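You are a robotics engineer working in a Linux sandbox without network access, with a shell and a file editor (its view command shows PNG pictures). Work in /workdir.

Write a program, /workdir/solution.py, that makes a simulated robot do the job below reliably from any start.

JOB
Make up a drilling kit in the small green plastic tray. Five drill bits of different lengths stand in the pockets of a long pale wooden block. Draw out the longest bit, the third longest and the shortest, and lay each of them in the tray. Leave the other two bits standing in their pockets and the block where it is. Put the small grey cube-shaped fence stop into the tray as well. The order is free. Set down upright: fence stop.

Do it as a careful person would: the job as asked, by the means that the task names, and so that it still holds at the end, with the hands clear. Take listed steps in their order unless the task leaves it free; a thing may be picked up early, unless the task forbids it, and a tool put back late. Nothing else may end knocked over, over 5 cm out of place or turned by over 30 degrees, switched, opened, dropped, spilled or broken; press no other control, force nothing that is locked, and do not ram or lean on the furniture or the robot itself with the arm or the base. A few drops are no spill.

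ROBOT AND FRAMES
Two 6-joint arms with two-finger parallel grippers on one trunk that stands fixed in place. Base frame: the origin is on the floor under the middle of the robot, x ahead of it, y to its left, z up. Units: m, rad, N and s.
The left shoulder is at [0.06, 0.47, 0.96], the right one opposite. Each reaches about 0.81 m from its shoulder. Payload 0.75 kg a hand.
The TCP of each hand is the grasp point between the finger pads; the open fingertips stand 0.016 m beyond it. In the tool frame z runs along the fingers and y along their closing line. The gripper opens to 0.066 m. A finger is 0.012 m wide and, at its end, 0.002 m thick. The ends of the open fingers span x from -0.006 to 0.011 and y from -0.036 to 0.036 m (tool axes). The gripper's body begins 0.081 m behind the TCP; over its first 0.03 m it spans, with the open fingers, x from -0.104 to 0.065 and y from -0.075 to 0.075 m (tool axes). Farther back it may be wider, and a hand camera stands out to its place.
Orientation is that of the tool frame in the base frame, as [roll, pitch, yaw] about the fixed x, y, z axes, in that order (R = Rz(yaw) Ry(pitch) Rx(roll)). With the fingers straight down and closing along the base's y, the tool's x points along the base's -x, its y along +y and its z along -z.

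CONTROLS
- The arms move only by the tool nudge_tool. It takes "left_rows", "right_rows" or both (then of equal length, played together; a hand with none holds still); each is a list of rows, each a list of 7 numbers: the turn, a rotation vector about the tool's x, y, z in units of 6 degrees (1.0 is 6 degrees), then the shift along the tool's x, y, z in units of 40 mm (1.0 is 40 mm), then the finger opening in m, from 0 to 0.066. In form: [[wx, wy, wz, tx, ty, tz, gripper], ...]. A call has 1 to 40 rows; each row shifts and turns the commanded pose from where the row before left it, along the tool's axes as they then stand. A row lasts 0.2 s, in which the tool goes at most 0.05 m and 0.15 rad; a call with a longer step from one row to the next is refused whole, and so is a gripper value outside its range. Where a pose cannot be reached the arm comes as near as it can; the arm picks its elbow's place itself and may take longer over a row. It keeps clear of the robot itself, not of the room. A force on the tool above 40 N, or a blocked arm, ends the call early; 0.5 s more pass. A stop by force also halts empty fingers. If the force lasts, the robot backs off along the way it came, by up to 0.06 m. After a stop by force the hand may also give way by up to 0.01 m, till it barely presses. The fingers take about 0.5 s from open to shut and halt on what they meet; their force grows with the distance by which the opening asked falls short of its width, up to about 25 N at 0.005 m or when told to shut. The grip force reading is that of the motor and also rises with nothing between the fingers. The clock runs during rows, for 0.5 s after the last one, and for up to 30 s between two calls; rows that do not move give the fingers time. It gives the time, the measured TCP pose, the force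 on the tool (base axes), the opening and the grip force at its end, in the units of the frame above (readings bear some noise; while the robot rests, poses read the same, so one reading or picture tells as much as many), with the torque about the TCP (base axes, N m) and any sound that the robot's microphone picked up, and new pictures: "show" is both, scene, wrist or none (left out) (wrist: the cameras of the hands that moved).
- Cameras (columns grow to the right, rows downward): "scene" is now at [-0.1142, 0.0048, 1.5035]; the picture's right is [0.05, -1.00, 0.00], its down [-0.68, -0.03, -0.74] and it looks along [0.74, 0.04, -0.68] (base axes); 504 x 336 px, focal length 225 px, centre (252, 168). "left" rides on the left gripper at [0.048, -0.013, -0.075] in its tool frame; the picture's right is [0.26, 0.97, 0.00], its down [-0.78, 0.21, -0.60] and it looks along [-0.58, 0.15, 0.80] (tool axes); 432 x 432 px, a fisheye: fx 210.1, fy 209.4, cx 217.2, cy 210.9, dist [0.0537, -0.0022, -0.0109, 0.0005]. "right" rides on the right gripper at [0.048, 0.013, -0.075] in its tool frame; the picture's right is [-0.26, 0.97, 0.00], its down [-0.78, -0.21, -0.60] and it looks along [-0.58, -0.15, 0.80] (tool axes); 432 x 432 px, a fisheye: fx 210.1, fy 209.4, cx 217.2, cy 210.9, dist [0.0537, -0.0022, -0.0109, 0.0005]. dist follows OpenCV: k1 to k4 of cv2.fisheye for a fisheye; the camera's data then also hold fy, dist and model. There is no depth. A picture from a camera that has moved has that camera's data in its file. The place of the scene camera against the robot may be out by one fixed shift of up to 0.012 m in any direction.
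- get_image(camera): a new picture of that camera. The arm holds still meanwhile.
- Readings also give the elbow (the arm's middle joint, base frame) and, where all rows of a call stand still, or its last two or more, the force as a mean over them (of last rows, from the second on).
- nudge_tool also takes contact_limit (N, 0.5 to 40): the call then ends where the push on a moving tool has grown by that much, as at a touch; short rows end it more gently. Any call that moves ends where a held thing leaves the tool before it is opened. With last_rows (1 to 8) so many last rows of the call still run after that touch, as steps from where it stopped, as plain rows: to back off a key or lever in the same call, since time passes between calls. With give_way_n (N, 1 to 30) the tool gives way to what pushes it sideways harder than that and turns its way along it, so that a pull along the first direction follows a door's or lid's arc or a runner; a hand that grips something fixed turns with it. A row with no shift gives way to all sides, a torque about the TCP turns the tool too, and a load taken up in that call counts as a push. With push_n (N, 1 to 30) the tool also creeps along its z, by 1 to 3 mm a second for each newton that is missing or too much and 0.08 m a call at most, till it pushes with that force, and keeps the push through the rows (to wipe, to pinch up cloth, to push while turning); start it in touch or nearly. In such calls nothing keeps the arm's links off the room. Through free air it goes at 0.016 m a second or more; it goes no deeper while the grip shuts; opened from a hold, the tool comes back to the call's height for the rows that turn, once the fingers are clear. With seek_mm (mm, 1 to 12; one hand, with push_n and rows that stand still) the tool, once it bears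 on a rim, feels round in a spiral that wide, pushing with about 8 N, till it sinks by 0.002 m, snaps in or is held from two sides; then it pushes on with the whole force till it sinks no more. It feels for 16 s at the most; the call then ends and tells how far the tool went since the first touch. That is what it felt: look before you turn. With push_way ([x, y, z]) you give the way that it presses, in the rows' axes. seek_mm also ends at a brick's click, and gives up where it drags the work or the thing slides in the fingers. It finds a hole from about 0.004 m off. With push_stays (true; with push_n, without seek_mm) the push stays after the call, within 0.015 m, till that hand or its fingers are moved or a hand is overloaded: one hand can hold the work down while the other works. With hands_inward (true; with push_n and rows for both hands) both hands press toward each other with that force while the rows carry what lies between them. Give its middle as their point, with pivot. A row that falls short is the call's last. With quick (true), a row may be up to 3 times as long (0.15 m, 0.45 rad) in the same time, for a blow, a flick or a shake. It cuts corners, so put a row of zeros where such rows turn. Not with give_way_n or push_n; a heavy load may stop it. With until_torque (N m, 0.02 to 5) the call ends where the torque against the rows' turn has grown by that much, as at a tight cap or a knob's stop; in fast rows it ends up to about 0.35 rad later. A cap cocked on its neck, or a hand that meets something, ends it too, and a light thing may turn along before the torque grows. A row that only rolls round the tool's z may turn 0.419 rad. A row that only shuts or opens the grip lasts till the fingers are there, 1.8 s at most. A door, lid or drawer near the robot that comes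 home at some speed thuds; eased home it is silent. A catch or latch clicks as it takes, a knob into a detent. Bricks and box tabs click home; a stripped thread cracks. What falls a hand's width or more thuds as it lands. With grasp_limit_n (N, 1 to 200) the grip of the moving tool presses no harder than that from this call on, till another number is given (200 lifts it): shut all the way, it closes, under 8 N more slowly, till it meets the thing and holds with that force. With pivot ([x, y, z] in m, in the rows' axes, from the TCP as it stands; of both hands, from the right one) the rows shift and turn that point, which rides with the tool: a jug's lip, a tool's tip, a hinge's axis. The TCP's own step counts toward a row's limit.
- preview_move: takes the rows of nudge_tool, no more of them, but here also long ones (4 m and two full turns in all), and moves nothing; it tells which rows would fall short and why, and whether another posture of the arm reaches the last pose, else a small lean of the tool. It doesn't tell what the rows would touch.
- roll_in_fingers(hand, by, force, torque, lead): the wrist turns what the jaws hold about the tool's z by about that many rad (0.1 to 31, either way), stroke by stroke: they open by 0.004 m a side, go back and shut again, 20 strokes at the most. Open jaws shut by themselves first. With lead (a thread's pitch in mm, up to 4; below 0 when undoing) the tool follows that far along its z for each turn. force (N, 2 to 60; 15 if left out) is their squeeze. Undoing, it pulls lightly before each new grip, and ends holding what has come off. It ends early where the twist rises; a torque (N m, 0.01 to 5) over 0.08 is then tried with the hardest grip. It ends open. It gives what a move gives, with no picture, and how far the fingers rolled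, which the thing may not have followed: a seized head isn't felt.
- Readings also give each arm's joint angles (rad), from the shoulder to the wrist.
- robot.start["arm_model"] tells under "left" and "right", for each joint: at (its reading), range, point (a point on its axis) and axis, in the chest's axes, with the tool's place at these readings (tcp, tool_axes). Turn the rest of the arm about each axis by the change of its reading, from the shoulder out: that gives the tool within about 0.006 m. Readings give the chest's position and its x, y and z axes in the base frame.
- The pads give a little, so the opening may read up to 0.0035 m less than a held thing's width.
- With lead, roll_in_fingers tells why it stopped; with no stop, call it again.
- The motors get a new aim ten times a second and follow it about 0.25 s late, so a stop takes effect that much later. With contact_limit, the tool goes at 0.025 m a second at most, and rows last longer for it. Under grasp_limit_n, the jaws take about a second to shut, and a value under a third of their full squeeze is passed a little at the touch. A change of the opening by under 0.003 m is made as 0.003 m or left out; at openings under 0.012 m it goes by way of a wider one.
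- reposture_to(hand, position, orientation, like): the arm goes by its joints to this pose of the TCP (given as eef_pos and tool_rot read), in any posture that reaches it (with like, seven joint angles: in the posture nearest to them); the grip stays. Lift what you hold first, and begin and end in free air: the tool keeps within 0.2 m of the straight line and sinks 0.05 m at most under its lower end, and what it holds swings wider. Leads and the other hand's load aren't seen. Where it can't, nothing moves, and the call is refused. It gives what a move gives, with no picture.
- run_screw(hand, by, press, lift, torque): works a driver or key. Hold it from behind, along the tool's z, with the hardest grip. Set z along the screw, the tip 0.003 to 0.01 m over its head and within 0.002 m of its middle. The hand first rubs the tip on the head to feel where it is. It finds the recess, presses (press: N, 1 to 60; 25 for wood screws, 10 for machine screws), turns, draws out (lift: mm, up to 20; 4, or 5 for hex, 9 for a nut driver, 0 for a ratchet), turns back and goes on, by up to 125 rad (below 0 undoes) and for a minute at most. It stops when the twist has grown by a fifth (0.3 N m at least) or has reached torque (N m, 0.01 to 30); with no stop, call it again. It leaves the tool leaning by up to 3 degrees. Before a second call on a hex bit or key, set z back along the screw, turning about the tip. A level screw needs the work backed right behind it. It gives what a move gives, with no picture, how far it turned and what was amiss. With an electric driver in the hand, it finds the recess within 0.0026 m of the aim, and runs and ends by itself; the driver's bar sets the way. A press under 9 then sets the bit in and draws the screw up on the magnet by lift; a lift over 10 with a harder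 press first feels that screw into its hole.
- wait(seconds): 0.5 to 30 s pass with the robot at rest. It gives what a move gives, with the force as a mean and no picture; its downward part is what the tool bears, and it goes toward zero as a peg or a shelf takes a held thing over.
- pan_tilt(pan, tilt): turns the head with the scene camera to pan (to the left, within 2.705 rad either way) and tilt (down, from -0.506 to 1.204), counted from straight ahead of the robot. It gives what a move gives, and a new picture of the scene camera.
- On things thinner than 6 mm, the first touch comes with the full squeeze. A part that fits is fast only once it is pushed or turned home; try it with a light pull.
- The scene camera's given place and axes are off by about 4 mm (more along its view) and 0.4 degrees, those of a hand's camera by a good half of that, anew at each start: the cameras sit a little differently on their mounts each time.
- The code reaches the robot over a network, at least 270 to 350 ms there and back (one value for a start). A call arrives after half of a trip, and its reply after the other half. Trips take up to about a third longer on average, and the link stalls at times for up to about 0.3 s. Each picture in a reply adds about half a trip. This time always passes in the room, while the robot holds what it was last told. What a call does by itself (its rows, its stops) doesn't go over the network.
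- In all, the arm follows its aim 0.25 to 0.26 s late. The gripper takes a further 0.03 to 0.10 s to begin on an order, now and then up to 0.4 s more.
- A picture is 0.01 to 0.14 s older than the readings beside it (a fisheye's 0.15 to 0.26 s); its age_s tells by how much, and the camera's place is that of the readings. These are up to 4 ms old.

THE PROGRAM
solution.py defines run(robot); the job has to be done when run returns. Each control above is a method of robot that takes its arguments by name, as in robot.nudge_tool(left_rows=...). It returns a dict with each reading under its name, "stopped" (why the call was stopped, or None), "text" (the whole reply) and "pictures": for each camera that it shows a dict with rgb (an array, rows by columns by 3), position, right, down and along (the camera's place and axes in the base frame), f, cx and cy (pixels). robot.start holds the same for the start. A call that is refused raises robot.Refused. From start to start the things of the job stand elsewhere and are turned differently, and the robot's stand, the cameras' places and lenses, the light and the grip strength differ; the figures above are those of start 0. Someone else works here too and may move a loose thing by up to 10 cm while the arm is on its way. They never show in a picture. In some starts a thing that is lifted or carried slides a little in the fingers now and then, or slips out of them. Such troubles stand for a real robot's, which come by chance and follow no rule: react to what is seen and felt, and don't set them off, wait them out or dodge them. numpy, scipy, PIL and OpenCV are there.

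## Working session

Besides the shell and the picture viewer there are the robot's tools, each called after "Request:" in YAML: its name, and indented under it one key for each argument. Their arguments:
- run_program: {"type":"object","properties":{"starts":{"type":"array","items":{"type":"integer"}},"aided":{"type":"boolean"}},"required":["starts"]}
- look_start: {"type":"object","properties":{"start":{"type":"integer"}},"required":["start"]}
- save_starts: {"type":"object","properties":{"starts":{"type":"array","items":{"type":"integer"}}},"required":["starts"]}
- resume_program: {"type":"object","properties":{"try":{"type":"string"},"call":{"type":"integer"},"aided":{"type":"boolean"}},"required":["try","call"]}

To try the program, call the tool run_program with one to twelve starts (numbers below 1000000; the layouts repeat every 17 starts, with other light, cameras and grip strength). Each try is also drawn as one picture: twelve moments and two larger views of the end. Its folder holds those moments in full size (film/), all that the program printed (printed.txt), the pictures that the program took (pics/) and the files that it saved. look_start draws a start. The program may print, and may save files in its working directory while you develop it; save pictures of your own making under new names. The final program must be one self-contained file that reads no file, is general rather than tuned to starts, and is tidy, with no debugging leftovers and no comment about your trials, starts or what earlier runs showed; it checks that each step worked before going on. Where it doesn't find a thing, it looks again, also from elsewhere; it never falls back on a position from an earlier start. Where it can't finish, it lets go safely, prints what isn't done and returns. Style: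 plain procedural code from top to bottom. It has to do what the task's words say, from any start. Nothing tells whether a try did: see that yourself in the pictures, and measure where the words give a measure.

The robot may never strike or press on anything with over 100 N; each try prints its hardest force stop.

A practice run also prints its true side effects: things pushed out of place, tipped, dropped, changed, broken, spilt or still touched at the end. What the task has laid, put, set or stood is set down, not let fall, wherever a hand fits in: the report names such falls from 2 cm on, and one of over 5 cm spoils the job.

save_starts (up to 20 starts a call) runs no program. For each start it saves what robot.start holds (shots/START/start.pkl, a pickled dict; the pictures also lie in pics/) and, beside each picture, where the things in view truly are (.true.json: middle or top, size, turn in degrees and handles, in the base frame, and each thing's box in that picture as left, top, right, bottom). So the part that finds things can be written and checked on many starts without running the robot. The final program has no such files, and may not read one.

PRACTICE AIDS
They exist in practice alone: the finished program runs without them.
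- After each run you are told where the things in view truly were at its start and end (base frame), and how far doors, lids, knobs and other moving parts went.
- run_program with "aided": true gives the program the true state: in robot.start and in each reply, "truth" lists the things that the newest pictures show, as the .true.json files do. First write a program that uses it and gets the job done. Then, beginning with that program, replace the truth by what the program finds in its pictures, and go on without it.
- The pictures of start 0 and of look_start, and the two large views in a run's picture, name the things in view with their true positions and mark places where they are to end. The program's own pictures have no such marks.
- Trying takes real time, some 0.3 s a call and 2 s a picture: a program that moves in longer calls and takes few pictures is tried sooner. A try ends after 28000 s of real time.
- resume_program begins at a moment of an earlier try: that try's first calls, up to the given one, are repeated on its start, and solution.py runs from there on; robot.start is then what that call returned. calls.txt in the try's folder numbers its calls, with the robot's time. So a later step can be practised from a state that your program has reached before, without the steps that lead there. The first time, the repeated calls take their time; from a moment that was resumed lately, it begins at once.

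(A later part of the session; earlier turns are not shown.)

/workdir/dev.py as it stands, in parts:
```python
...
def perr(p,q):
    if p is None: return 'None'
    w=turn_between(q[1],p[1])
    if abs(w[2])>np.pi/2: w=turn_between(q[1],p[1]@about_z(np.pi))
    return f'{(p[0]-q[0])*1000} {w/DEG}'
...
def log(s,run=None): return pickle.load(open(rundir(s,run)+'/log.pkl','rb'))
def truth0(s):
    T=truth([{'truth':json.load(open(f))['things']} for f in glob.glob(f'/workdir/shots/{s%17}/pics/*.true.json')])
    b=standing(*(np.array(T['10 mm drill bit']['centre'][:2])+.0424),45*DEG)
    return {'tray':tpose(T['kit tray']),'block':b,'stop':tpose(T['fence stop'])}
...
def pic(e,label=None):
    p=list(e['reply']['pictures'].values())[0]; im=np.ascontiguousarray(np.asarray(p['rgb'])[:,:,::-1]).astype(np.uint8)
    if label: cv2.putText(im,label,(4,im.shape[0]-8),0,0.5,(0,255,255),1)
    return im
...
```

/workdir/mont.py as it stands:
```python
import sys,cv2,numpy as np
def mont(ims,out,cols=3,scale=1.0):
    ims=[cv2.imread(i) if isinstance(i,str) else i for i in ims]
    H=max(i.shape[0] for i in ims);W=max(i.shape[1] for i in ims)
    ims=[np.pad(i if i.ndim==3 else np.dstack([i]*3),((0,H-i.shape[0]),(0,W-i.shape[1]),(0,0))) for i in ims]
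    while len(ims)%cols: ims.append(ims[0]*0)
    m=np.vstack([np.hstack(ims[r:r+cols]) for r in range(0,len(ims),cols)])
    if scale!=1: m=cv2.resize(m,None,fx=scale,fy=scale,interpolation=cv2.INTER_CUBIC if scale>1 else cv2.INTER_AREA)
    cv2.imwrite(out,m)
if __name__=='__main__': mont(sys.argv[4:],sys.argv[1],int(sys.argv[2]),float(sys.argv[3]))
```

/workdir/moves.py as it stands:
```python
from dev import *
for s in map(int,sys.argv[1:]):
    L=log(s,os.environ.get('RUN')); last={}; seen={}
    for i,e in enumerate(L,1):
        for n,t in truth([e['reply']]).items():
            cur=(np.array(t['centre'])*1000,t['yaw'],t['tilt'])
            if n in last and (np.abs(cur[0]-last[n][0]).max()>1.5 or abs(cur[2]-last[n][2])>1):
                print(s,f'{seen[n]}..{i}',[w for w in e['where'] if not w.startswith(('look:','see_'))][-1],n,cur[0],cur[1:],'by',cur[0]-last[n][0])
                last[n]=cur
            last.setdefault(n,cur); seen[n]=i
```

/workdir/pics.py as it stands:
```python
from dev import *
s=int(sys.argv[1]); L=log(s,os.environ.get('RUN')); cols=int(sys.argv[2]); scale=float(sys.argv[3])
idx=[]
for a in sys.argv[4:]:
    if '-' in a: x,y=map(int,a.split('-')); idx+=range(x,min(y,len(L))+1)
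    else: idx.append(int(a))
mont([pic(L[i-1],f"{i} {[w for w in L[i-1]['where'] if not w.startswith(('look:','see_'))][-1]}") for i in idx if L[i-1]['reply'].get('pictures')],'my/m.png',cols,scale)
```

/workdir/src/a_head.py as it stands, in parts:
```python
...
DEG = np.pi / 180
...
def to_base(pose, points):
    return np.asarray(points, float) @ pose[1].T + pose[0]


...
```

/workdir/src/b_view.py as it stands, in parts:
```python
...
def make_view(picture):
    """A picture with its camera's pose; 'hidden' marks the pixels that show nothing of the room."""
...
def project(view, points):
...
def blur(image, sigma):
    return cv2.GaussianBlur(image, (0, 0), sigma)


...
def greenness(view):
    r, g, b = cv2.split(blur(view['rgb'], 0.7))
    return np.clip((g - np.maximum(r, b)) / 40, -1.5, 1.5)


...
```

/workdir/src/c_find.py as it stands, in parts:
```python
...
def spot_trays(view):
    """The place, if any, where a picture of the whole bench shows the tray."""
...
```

```bash
cd /workdir && python3 show.py 120 12 42; python3 moves.py 120 122 129 | grep -v 'drill bit ' | cut -c1-200 | head -50; python3 pics.py 120 4 0.9 12-46
```

```text
12 look_at:840>go_over>travel g66  miss[-1.1  1.3 -0.2] 
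13 find_tray:849>look_at>set_gap g66   
14 find_tray:849>look_at>look g66  fit_tray[428.6 -91.9 863.9]-45,[-1.   0.2] level_by[426.4 -93.4 861. ]-46,[-0.1 -0. ] (122, 1.0)
15 rise:714>move_to>travel g66  miss[-0.2  0.1  1.8] 
16 look_at:840>go_over>swing_to g66   
17 look_at:840>go_over>travel g66  miss[ 2.6 -1.3 -0.2] 
18 find_stop:932>look_at>set_gap g66   
19 find_stop:932>look_at>look g66  fit_stop[ 554.  -263.6  862.6]44,[0. 0.] plan_stop_grip (165, 0.99)
20 pick_stop:976>move_to>travel g66  miss[-0.4 -1.7 -0.6] 
21 put_stop:997>pick_stop>look g66  fit_stop[ 551.1 -262.5  860.4]45,[0. 0.] (153, 0.92)
22 pick_stop:983>move_to>travel g66  miss[-1.2  0.7  0.5] 
23 pick_stop:985>grasp>set_gap g41   
24 rise:714>move_to>travel g41  miss[-1.6  0.8 -8.4] 
25 rise:714>move_to>travel g41  miss[ 0.3 -0.5 -1.8] 
26 put_stop:999>put_down>travel g41  miss[ 0.7 -0.1  4.9] 
27 put_stop:999>put_down>look g41  fit_tray[ 448.7 -121.9  858.9]-46,[-0.4  0.4] level_by[ 446.8 -120.3  860.8]-46,[-0.1  0. ] 
28 put_down:900>move_to>travel g41  miss[ 1.3  3.4 14.2] 
29 put_down:900>move_to>travel g39  miss[-2.6  4.6  1.1] 
30 put_down:900>move_to>travel g39  miss[1.1 1.6 0.9] 
31 put_down:900>move_to>travel g38  miss[-0.   2.  -0.8] 
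32 put_down:904>touch_down>travel g38  miss[-1.4  3.3  4. ] 
33 put_down:905>release>set_gap g51   
34 rise:714>move_to>travel g51  miss[  5.6 -11.  -10.6] 
35 rise:714>move_to>travel g51  miss[-0.4 -1.6  4.3] 
36 look_at:840>go_over>swing_to g51   
37 look_at:840>go_over>travel g51  miss[ 0.4 -0.3  0.4] 
38 find_stop:932>look_at>set_gap g66   
39 find_stop:932>look_at>look g66  fit_stop[ 494.9 -131.5  846.3]-38,[0. 0.] fit_tray[ 428.2 -103.   863.4]-42,[-0.2  0.2] (141, 0.85)
40 rise:714>move_to>travel g66  miss[-1.7 -0.6  1.4] 
41 go_over:733>park>swing_to g66   
42 look_at:840>go_over>swing_to g66   
120 22..23 set_gap:727 fence stop [ 550. -265.  884.] (45.0, 0) by [-5.  4.  0.]
120 23..24 travel:691 fence stop [ 549. -265.  930.] (45.0, 1) by [-1.  0. 46.]
120 24..25 travel:691 fence stop [ 551. -266.  938.] (45.0, 0) by [ 2. -1.  8.]
120 25..26 travel:691 fence stop [ 452. -149.  945.] (-37.0, 3) by [-99. 117.   7.]
120 27..28 travel:691 fence stop [ 474. -173.  912.] (-36.0, 11) by [ 22. -24. -33.]
120 28..29 travel:691 fence stop [ 467. -169.  906.] (-33.0, 35) by [-7.  4. -6.]
120 28..29 travel:691 kit tray [ 425. -100.  879.] (-45.0, 1) by [ 1. -1.  2.]
120 29..30 travel:691 fence stop [ 471. -173.  907.] (-33.0, 36) by [ 4. -4.  1.]
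120 29..30 travel:691 kit tray [ 428. -103.  896.] (-45.0, 11) by [ 3. -3. 17.]
120 30..31 travel:691 fence stop [ 469. -171.  905.] (-32.0, 42) by [-2.  2. -2.]
120 30..31 travel:691 kit tray [ 427. -102.  890.] (-45.0, 7) by [-1.  1. -6.]
120 31..32 travel:691 fence stop [ 467. -169.  902.] (-33.0, 49) by [-2.  2. -3.]
120 31..32 travel:691 kit tray [ 427. -101.  879.] (-45.0, 1) by [  0.   1. -11.]
120 32..33 set_gap:727 fence stop [ 454. -159.  892.] (138.0, 91) by [-13.  10. -10.]
120 32..33 set_gap:727 kit tray [ 427. -101.  877.] (-45.0, 1) by [ 0.  0. -2.]
120 33..34 travel:691 fence stop [ 458. -164.  892.] (138.0, 91) by [ 4. -5.  0.]
120 33..34 travel:691 kit tray [ 427. -109.  877.] (-41.0, 1) by [ 0. -8.  0.]
122 23..24 set_gap:727 fence stop [ 530. -154.  884.] (-4.0, 1) by [0. 5. 0.]
122 24..25 travel:691 fence stop [ 530. -154.  932.] (-5.0, 1) by [ 0.  0. 48.]
122 25..26 travel:691 fence stop [ 530. -155.  940.] (-4.0, 1) by [ 0. -1.  8.]
122 26..27 travel:691 fence stop [449. -76. 949.] (-36.0, 2) by [-81.  79.   9.]
122 28..29 travel:691 fence stop [465. -97. 909.] (-36.0, 16) by [ 16. -21. -40.]
122 29..30 travel:691 fence stop [462. -95. 903.] (-35.0, 34) by [-3.  2. -6.]
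122 29..30 travel:691 kit tray [425. -29. 881.] (-45.0, 2) by [ 1. -1.  4.]
122 30..31 travel:691 fence stop [462. -95. 901.] (-35.0, 36) by [ 0.  0. -2.]
122 31..32 travel:691 fence stop [ 467. -105.  901.] (-35.0, 38) by [  5. -10.   0.]
122 31..32 travel:691 kit tray [428. -41. 878.] (-42.0, 0) by [  3. -12.  -3.]
122 32..33 travel:691 fence stop [ 468. -102.  900.] (-35.0, 39) by [ 1.  3. -1.]
129 28..29 set_gap:727 fence stop [ 594. -245.  884.] (-11.0, 0) by [1. 2. 0.]
129 29..30 travel:691 fence stop [ 593. -247.  928.] (-11.0, 1) by [-1. -2. 44.]
129 30..31 travel:691 fence stop [ 595. -245.  940.] (-11.0, 0) by [ 2.  2. 12.]
129 31..32 travel:691 fence stop [ 523. -150.  953.] (-33.0, 1) by [-72.  95.  13.]
129 33..34 travel:691 fence stop [ 545. -176.  913.] (-34.0, 2) by [ 22. -26. -40.]
129 34..35 travel:691 fence stop [ 544. -174.  912.] (-35.0, 9) by [-1.  2. -1.]
129 35..36 travel:691 fence stop [ 538. -170.  907.] (-33.0, 32) by [-6.  4. -5.]
129 35..36 travel:691 kit tray [496. -99. 879.] (-45.0, 1) by [1. 0. 2.]
129 37..38 travel:691 fence stop [ 536. -170.  901.] (-32.0, 47) by [-2.  0. -6.]
129 37..38 travel:691 kit tray [ 498. -102.  877.] (-45.0, 0) by [ 2. -3. -2.]
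129 39..40 set_gap:727 fence stop [ 524. -169.  892.] (139.0, 91) by [-12.   1.  -9.]
129 39..40 set_gap:727 kit tray [ 500. -119.  877.] (-41.0, 1) by [  2. -17.   0.]
129 111..112 set_gap:727 kit tray [ 501. -117.  877.] (-41.0, 1) by [1. 2. 0.]
```

View /workdir/my/m.png

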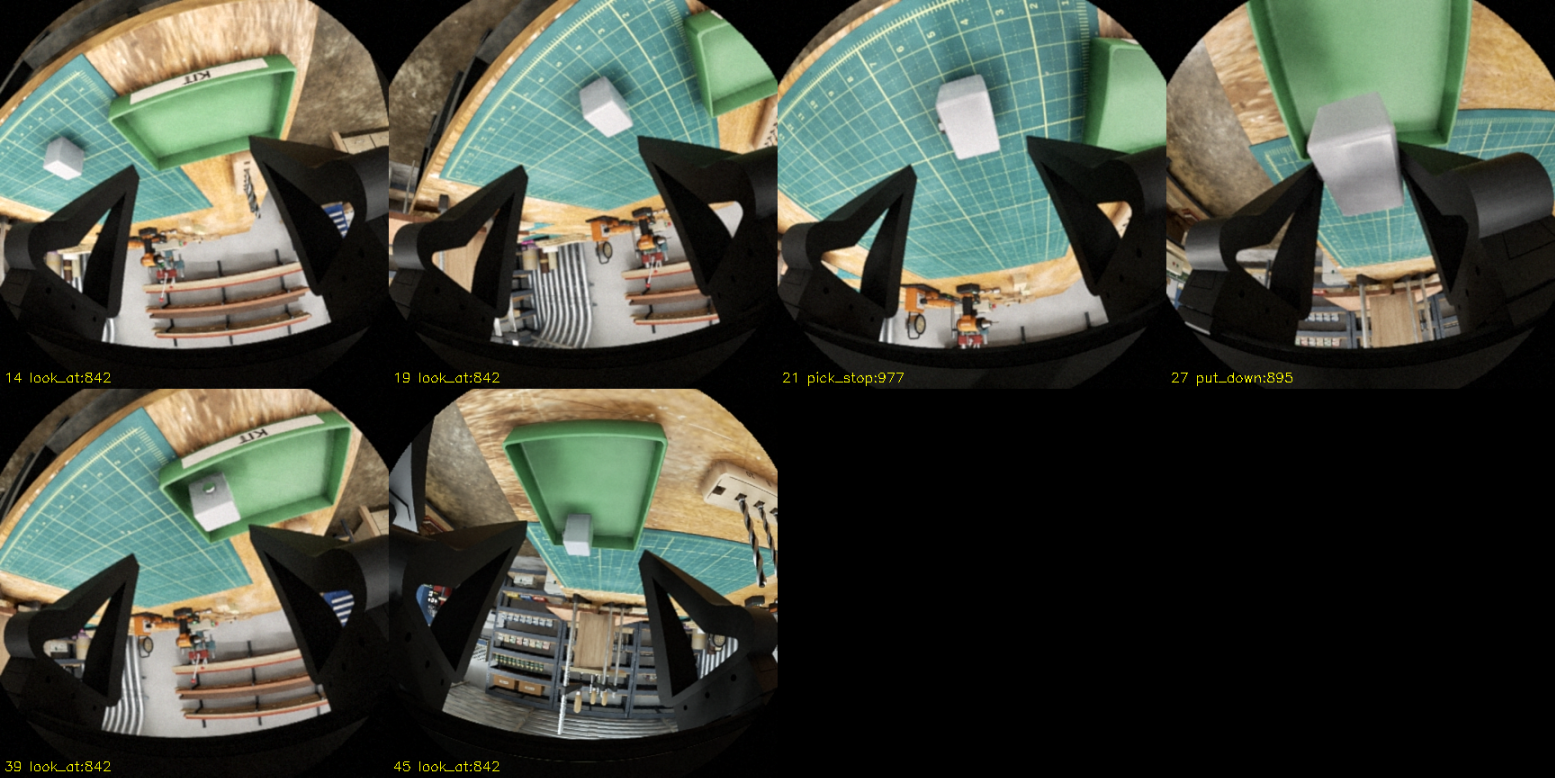

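```bash
cd /workdir && python3 show.py 123 17 47; python3 show.py 127 1 30 | cut -c1-150; python3 - <<'E'
from dev import *
a=log(124); b=log(127)
ims=[pic(a[2],'124')]+[pic(e,f'127 {i}') for i,e in enumerate(b[:40],1) if e['reply'].get('pictures')][:5]
mont(ims,'my/m.png',3,1.2)
for L in (a,b):
    v=make_view(L[2]['reply']['pictures']['scene']); T=truth0(124 if L is a else 127)
    p=project(v,T['tray'][0]).astype(int); print(v['rgb'][p[1]-2:p[1]+3,p[0]-2:p[0]+3].mean((0,1)))
E
```

```text
17 look_at:840>go_over>travel g66  miss[0.1 0.3 1.2] 
18 find_stop:932>look_at>set_gap g66   
19 find_stop:932>look_at>look g66  fit_stop[ 593.1 -162.5  859.6]-4,[0. 0.] fit_tray[507.4 -26.2 862. ]-46,[-0.4 -0.7] plan_stop_grip (163, 0.98)
20 pick_stop:976>move_to>travel g66  miss[ 0.3 -0.  -2.8] 
21 pick_stop:976>move_to>travel g66  miss[-0.  -0.3  7.1] 
22 pick_stop:976>move_to>travel g66  miss[-0.7  1.5 -5.1] 
23 pick_stop:976>move_to>travel g66  miss[-0.3  1.  -2.3] 
24 put_stop:997>pick_stop>look g66  fit_stop[ 588.2 -164.2  861.4]-2,[0. 0.] (151, 0.91)
25 pick_stop:976>move_to>travel g66 stopped in row 3 (right hand): the force on the tool passed its limit at 40 N (the readings are from after the stop); the commanded pose is now the measured one  
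26 rise:714>move_to>travel g66  miss[0.6 1.4 0.5] 
27 look_at:840>go_over>swing_to g66   
28 look_at:840>go_over>travel g66  miss[-1.1 -1.  -0.6] 
29 find_stop:932>look_at>set_gap g66   
30 find_stop:932>look_at>look g66  fit_stop[ 592.3 -162.1  860.6]-3,[0. 0.] fit_tray[506.5 -26.  862.9]-46,[-0.5 -0.8] plan_stop_grip (156, 0.94)
31 pick_stop:976>move_to>travel g66  miss[ 0.3 -0.5 -0.5] 
32 put_stop:997>pick_stop>look g66  fit_stop[ 587.4 -163.9  861. ]-2,[0. 0.] (146, 0.88)
33 pick_stop:976>move_to>travel g66  miss[ 0.   1.1 -8.6] 
34 pick_stop:976>move_to>travel g66  miss[-0.2  0.2  0.7] 
35 put_stop:997>pick_stop>look g66  fit_stop[ 584.7 -163.4  863.8]-3,[0. 0.] (135, 0.81)
36 pick_stop:983>move_to>travel g66  miss[ 2.3 -0.3  6.4] 
37 pick_stop:983>move_to>travel g66  miss[-0.7 -0.6 -3.8] 
38 pick_stop:983>move_to>travel g66  miss[-0.1  1.1  0.3] 
39 pick_stop:985>grasp>set_gap g41   
40 rise:714>move_to>travel g41  miss[-0.9  0.1 -3.4] 
41 put_stop:999>put_down>travel g41 stopped in row 5 (right hand): the force on the tool passed its limit at 40 N (the readings are from after the stop); the commanded pose is now the measured one  
42 put_stop:999>put_down>travel g41 stopped in row 5 (right hand): the force on the tool passed its limit at 40 N (the readings are from after the stop); the commanded pose is now the measured one  
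43 put_stop:999>put_down>travel g41 stopped in row 8 (right hand): the force on the tool passed its limit at 40 N (the readings are from after the stop); the commanded pose is now the measured one  
44 put_stop:999>put_down>travel g41  miss[-1.5 -0.   2.1] 
45 put_stop:999>put_down>look g41  fit_tray None (40, 0.91)
46 put_down:900>move_to>travel g41  miss[ 3.2  0.7 13.5] 
47 put_down:900>move_to>travel g41  miss[ 1.5 -1.2  3.6] 
1 guesses:819>park>swing_to g66   
2 guesses:819>park>swing_to g66   
3 rank_bits:1031>find_block>guesses    
4 find_block:1016>go_over>swing_to g66   
5 find_block:1016>go_over>travel g66  miss[ 0.3 -1.3 -2. ] 
6 rank_bits:1031>find_block>set_gap g66   
7 rank_bits:1031>find_block>look g66  fit_block[578.5  58.2 856.2]-134,[0.8 0.4] level_by[581.7  58.8 860.8]-135,[-0.1  0.1] (53, 1.0)
8 guesses:819>park>swing_to g66   
9 put_stop:993>find_stop>guesses    
10 find_stop:931>find_tray>guesses    
11 look_at:840>go_over>swing_to g66   
12 look_at:840>go_over>travel g66  miss[1.2 2.1 2. ] 
13 find_tray:849>look_at>set_gap g66   
14 find_tray:849>look_at>look g66  fit_tray None (82, 0.45)
15 rise:714>move_to>travel g66  miss[-0.8 -1.3  0.3] 
16 guesses:819>park>swing_to g66   
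17 find_stop:931>find_tray>guesses    
18 look_at:840>go_over>swing_to g66   
19 look_at:840>go_over>travel g66  miss[0.6 1.  1.7] 
20 find_tray:849>look_at>set_gap g66   
21 find_tray:849>look_at>look g66  fit_tray None (112, 0.61)
22 rise:714>move_to>travel g66  miss[-1.1 -0.2 -0.6] 
23 guesses:819>park>swing_to g66   
24 find_stop:931>find_tray>guesses    
25 look_at:840>go_over>swing_to g66   
26 look_at:840>go_over>travel g66  miss[-0.1  1.5  1.3] 
27 find_tray:849>look_at>set_gap g66   
28 find_tray:849>look_at>look g66  fit_tray None (119, 0.65)
29 rise:714>move_to>travel g66  miss[-0.1 -0.8  0.3] 
30 guesses:819>park>swing_to g66   
[211.7 222.8 191.7]
[186.5 215.4 177.5]
```

View /workdir/my/m.png

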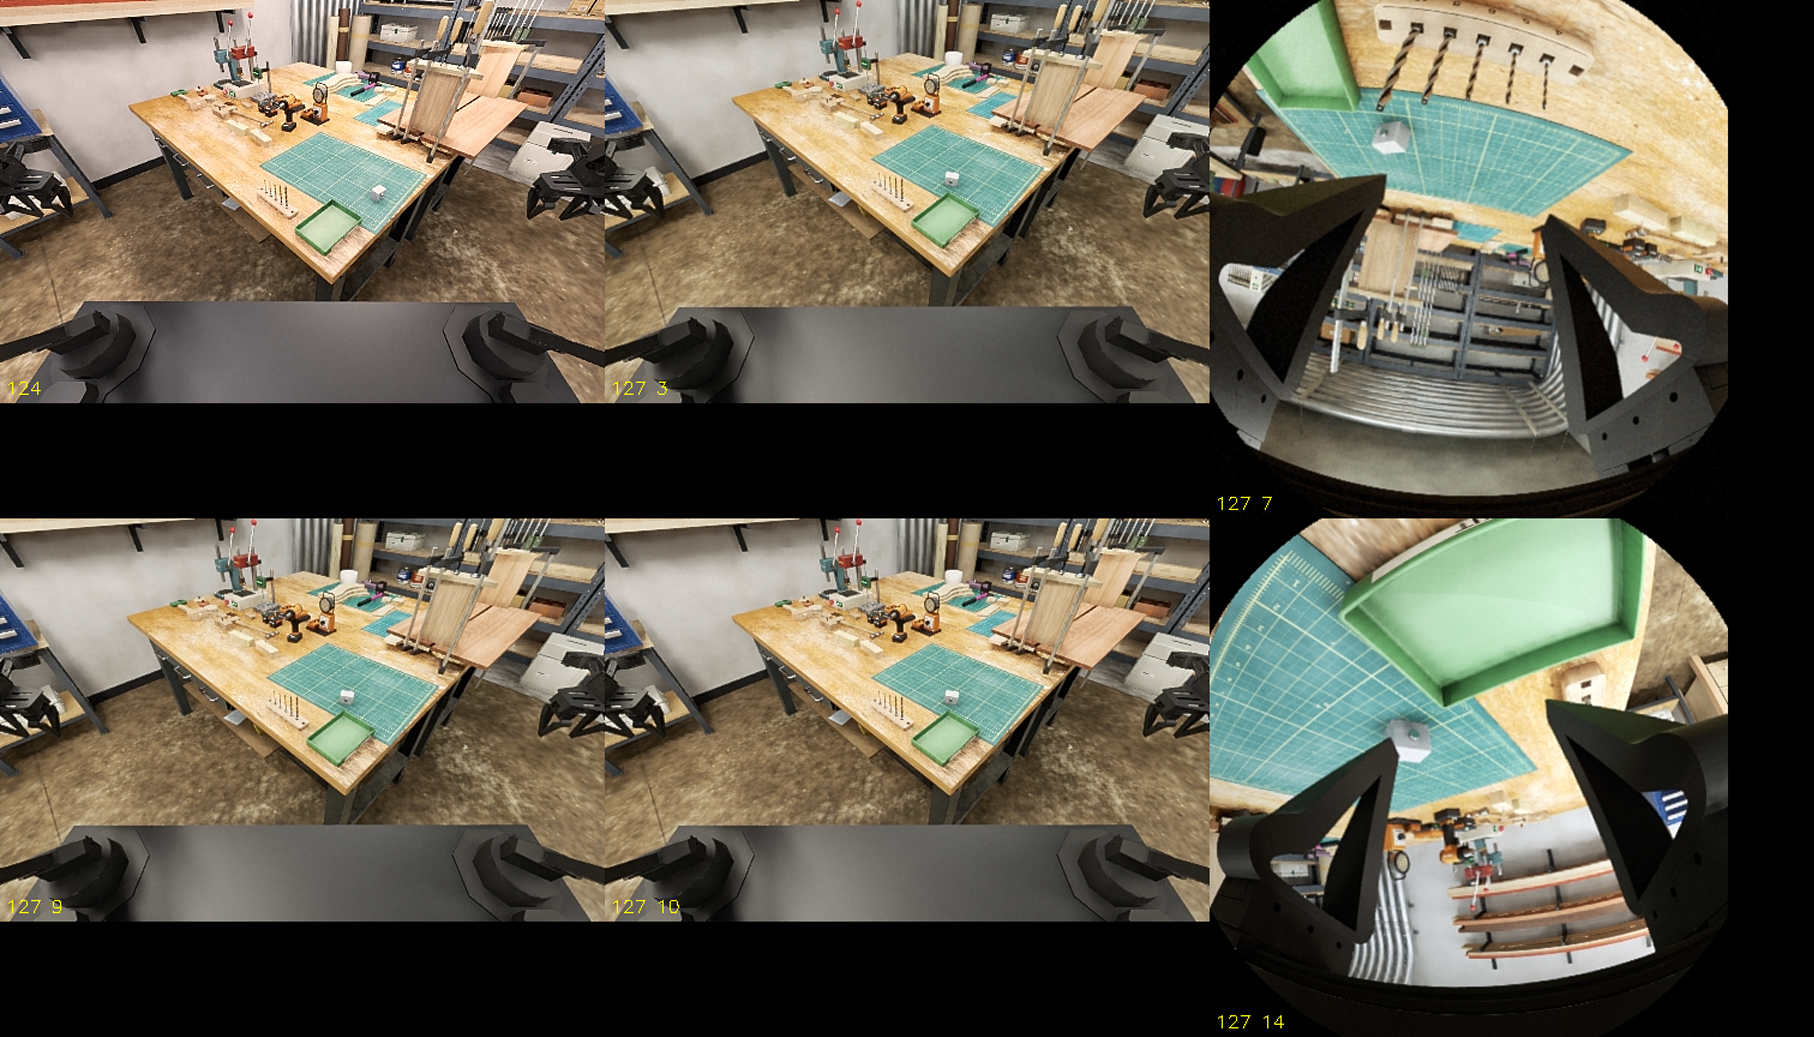

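```bash
cd /workdir && cat > t29.py <<'E'
from dev import *
ims=[]
for s in (124,127,120,102):
    L=log(s); v=make_view(L[2]['reply']['pictures']['scene']); T=truth0(s)
    o=spot_trays(v); print(s,[perr(p,T['tray']) for p in o])
    g=greenness(v); p=project(v,T['tray'][0]).astype(int)
    sl=np.s_[p[1]-55:p[1]+45,p[0]-60:p[0]+60]
    ims+= [cv2.resize(v['rgb'][sl][:,:,::-1].astype(np.uint8),None,fx=3.5,fy=3.5,interpolation=cv2.INTER_CUBIC),cv2.resize(np.clip(g[sl]*170+60,0,255).astype(np.uint8),None,fx=3.5,fy=3.5,interpolation=cv2.INTER_CUBIC)]
    for name,pt in (('floor',to_base(T['tray'],[0,0,.004])),('wall',to_base(T['tray'],[0,.064,.017])),('mat',to_base(T['tray'],[.25,0.03,0])),('wood',to_base(T['tray'],[-.05,.4,0]))):
        q=project(v,pt).round().astype(int); print('  ',name,blur(v['rgb'],1)[q[1],q[0]])
mont(ims,'my/m.png',4,1)
E
python3 t29.py; python3 - <<'E'
import sys; sys.path.insert(0,'/workdir')
from dev import *
L=log(123)
for i in list(range(20,27))+list(range(39,48)):
    r=L[i-1]['reply']; print(i,np.array(r['right_ft_force']),np.array(r['right_joint angles'])/DEG,np.array(r['right_eef_pos'])*1000)
E
```

```text
124 []
   floor [212.3 223.4 192.1]
   wall [186.6 205.3 170.1]
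   mat [155.4 190.  177.9]
   wood [247.4 211.  168.1]
127 ['[76.5 -2.2  0. ] [ 0.  0. 84.]']
   floor [186.6 215.6 177.7]
   wall [167.5 200.  158.3]
   mat [135.5 184.5 169.1]
   wood [242.9 218.9 180.9]
120 ['[  5.5 -13.2   0. ] [ 0.  0. -0.]']
   floor [150.4 205.2 174.1]
   wall [ 65.1 116.4  71.9]
   mat [ 82.9 147.  148. ]
   wood [214.5 200.9 152.1]
102 ['[10.1 -5.3  0. ] [ 0.  0. -0.]']
   floor [160.5 198.3 172.5]
   wall [ 74.  109.1  79.7]
   mat [ 96.4 150.3 151.6]
   wood [207.5 186.9 151.4]
20 [-29.  -19.8  -8.2] [33.2 50.9  0.  31.9 -8.1 86.3 40.2] [ 582.4 -162.4  945.7]
21 [-18.  -11.5  -7.7] [33.3 51.1  0.  29.6 -8.4 88.2 40.2] [ 582.  -162.2  957.4]
22 [27.2 18.3  5.2] [33.3 50.9  0.  32.3 -7.9 86.  40.2] [ 581.1 -160.6  944.4]
23 [16.2  9.9 -0.4] [33.3 50.9  0.  31.8 -8.1 86.4 40.2] [ 581.2 -161.   946.9]
24 [16.5 11.1 -1.5] [33.3 50.8  0.  31.8 -8.1 86.4 40.2] [ 581.2 -161.   947.3]
25 [-14.   -9.8  -2.8] [33.2 49.   0.  35.3 -7.9 84.8 39.2] [ 578.1 -163.   947. ]
26 [-0.1 -1.  -8.9] [33.5 37.3  0.  34.8 -7.9 96.7 38. ] [ 536.1 -187.3 1060.8]
39 [2.4 2.4 0.7] [33.1 49.6  0.  44.2 -8.2 75.3 41. ] [ 581.3 -163.2  895.3]
40 [-29.7 -18.5  -7.8] [33.2 49.8  0.  34.  -7.9 85.2 39.4] [ 580.5 -162.7  945.9]
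41 [-24.4 -18.4  -8. ] [35.6 48.9  0.  36.5 -6.8 83.6 35.6] [ 563.5 -138.4  941.1]
42 [-25.1 -19.1  -8.2] [37.7 48.   0.  37.2 -5.9 82.8 32. ] [ 549.6 -117.1  947.2]
43 [15.  12.3  5.5] [41.8 47.3  0.  38.4 -4.9 80.8 26.5] [523.6 -78.2 949. ]
44 [ 7.4  6.3 -4.3] [41.7 46.4  0.  38.9 -4.3 81.2 26.4] [521.1 -79.3 954.6]
45 [ 7.5  7.8 -4.2] [41.7 46.4  0.  38.9 -4.3 81.2 26.4] [521.2 -79.4 955.1]
46 [6.6 6.6 5.5] [41.6 46.1  0.  46.5 -4.8 72.4 27.4] [525.9 -77.3 919.1]
47 [4.7 3.9 6.1] [41.6 46.5  0.  47.5 -4.9 72.  27.2] [523.8 -79.3 909.7]
```

View /workdir/my/m.png

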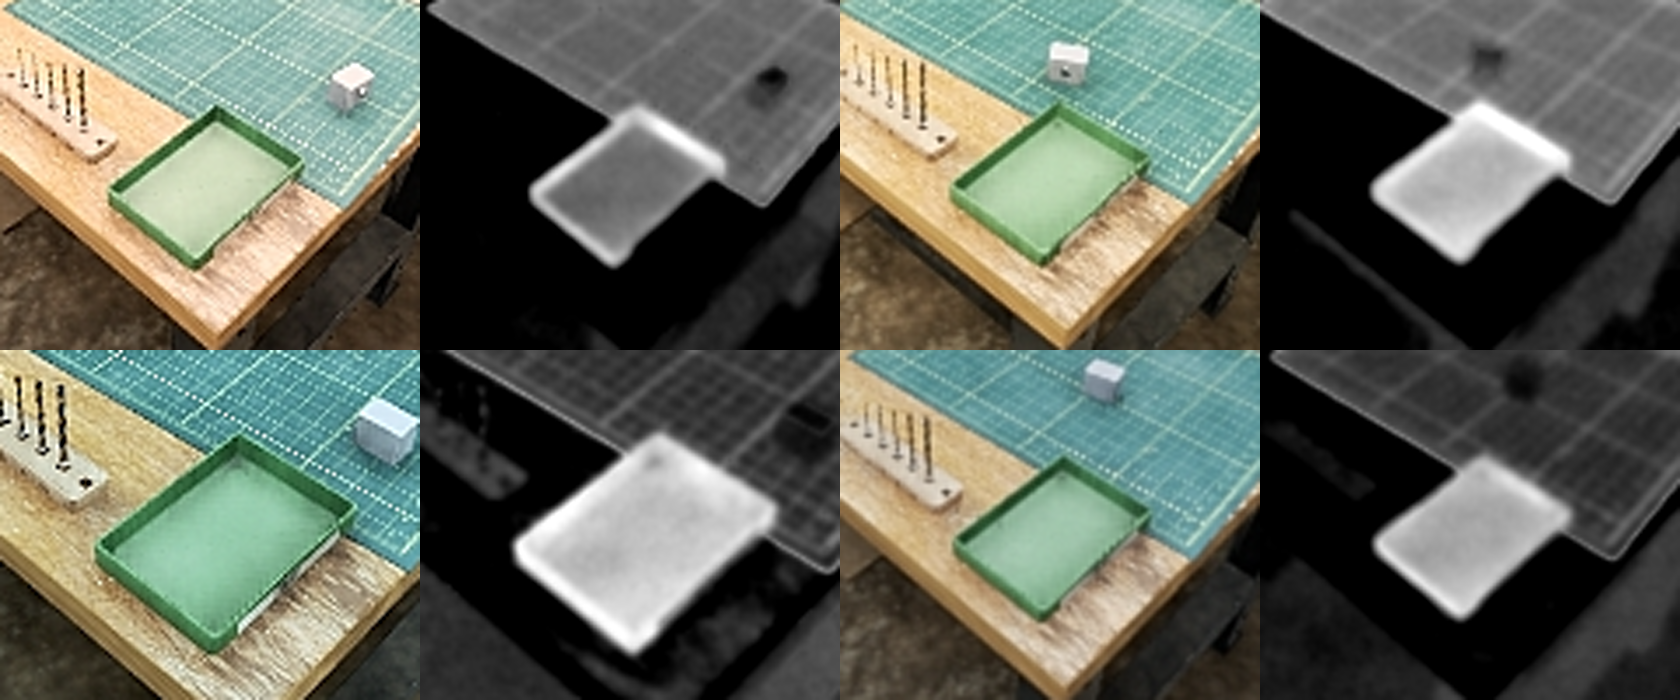

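Request:
save_starts:
  starts: [200,201,202,203,204,205,206,207,208,209,210,211,212,213,214,215,216,217,218,219]

```text
shots/200: start.pkl, pics/000_scene.true.json, pics/000_right.true.json, pics/000_left.true.json
shots/201: start.pkl, pics/000_scene.true.json, pics/000_right.true.json, pics/000_left.true.json
shots/202: start.pkl, pics/000_scene.true.json, pics/000_right.true.json, pics/000_left.true.json
shots/203: start.pkl, pics/000_scene.true.json, pics/000_right.true.json, pics/000_left.true.json
shots/204: start.pkl, pics/000_scene.true.json, pics/000_right.true.json, pics/000_left.true.json
shots/205: start.pkl, pics/000_scene.true.json, pics/000_right.true.json, pics/000_left.true.json
shots/206: start.pkl, pics/000_scene.true.json, pics/000_right.true.json, pics/000_left.true.json
shots/207: start.pkl, pics/000_scene.true.json, pics/000_right.true.json, pics/000_left.true.json
shots/208: start.pkl, pics/000_scene.true.json, pics/000_right.true.json, pics/000_left.true.json
shots/209: start.pkl, pics/000_scene.true.json, pics/000_right.true.json, pics/000_left.true.json
shots/210: start.pkl, pics/000_scene.true.json, pics/000_right.true.json, pics/000_left.true.json
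shots/211: start.pkl, pics/000_scene.true.json, pics/000_right.true.json, pics/000_left.true.json
shots/212: start.pkl, pics/000_scene.true.json, pics/000_right.true.json, pics/000_left.true.json
shots/213: start.pkl, pics/000_scene.true.json, pics/000_right.true.json, pics/000_left.true.json
shots/214: start.pkl, pics/000_scene.true.json, pics/000_right.true.json, pics/000_left.true.json
shots/215: start.pkl, pics/000_scene.true.json, pics/000_right.true.json, pics/000_left.true.json
shots/216: start.pkl, pics/000_scene.true.json, pics/000_right.true.json, pics/000_left.true.json
shots/217: start.pkl, pics/000_scene.true.json, pics/000_right.true.json, pics/000_left.true.json
shots/218: start.pkl, pics/000_scene.true.json, pics/000_right.true.json, pics/000_left.true.json
shots/219: start.pkl, pics/000_scene.true.json, pics/000_right.true.json, pics/000_left.true.json
```

Request:
save_starts:
  starts: [220,221,222,223,224,225,226,227,228,229,230,231,232,233,234,235,236,237,238,239]

```text
shots/220: start.pkl, pics/000_scene.true.json, pics/000_right.true.json, pics/000_left.true.json
shots/221: start.pkl, pics/000_scene.true.json, pics/000_right.true.json, pics/000_left.true.json
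shots/222: start.pkl, pics/000_scene.true.json, pics/000_right.true.json, pics/000_left.true.json
shots/223: start.pkl, pics/000_scene.true.json, pics/000_right.true.json, pics/000_left.true.json
shots/224: start.pkl, pics/000_scene.true.json, pics/000_right.true.json, pics/000_left.true.json
shots/225: start.pkl, pics/000_scene.true.json, pics/000_right.true.json, pics/000_left.true.json
shots/226: start.pkl, pics/000_scene.true.json, pics/000_right.true.json, pics/000_left.true.json
shots/227: start.pkl, pics/000_scene.true.json, pics/000_right.true.json, pics/000_left.true.json
shots/228: start.pkl, pics/000_scene.true.json, pics/000_right.true.json, pics/000_left.true.json
shots/229: start.pkl, pics/000_scene.true.json, pics/000_right.true.json, pics/000_left.true.json
shots/230: start.pkl, pics/000_scene.true.json, pics/000_right.true.json, pics/000_left.true.json
shots/231: start.pkl, pics/000_scene.true.json, pics/000_right.true.json, pics/000_left.true.json
shots/232: start.pkl, pics/000_scene.true.json, pics/000_right.true.json, pics/000_left.true.json
shots/233: start.pkl, pics/000_scene.true.json, pics/000_right.true.json, pics/000_left.true.json
shots/234: start.pkl, pics/000_scene.true.json, pics/000_right.true.json, pics/000_left.true.json
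shots/235: start.pkl, pics/000_scene.true.json, pics/000_right.true.json, pics/000_left.true.json
shots/236: start.pkl, pics/000_scene.true.json, pics/000_right.true.json, pics/000_left.true.json
shots/237: start.pkl, pics/000_scene.true.json, pics/000_right.true.json, pics/000_left.true.json
shots/238: start.pkl, pics/000_scene.true.json, pics/000_right.true.json, pics/000_left.true.json
shots/239: start.pkl, pics/000_scene.true.json, pics/000_right.true.json, pics/000_left.true.json
```

Request:
save_starts:
  starts: [240,241,242,243,244,245,246,247,248,249,250,251,252,253,254,255,256,257,258,259]

```text
shots/240: start.pkl, pics/000_scene.true.json, pics/000_right.true.json, pics/000_left.true.json
shots/241: start.pkl, pics/000_scene.true.json, pics/000_right.true.json, pics/000_left.true.json
shots/242: start.pkl, pics/000_scene.true.json, pics/000_right.true.json, pics/000_left.true.json
shots/243: start.pkl, pics/000_scene.true.json, pics/000_right.true.json, pics/000_left.true.json
shots/244: start.pkl, pics/000_scene.true.json, pics/000_right.true.json, pics/000_left.true.json
shots/245: start.pkl, pics/000_scene.true.json, pics/000_right.true.json, pics/000_left.true.json
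shots/246: start.pkl, pics/000_scene.true.json, pics/000_right.true.json, pics/000_left.true.json
shots/247: start.pkl, pics/000_scene.true.json, pics/000_right.true.json, pics/000_left.true.json
shots/248: start.pkl, pics/000_scene.true.json, pics/000_right.true.json, pics/000_left.true.json
shots/249: start.pkl, pics/000_scene.true.json, pics/000_right.true.json, pics/000_left.true.json
shots/250: start.pkl, pics/000_scene.true.json, pics/000_right.true.json, pics/000_left.true.json
shots/251: start.pkl, pics/000_scene.true.json, pics/000_right.true.json, pics/000_left.true.json
shots/252: start.pkl, pics/000_scene.true.json, pics/000_right.true.json, pics/000_left.true.json
shots/253: start.pkl, pics/000_scene.true.json, pics/000_right.true.json, pics/000_left.true.json
shots/254: start.pkl, pics/000_scene.true.json, pics/000_right.true.json, pics/000_left.true.json
shots/255: start.pkl, pics/000_scene.true.json, pics/000_right.true.json, pics/000_left.true.json
shots/256: start.pkl, pics/000_scene.true.json, pics/000_right.true.json, pics/000_left.true.json
shots/257: start.pkl, pics/000_scene.true.json, pics/000_right.true.json, pics/000_left.true.json
shots/258: start.pkl, pics/000_scene.true.json, pics/000_right.true.json, pics/000_left.true.json
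shots/259: start.pkl, pics/000_scene.true.json, pics/000_right.true.json, pics/000_left.true.json
```

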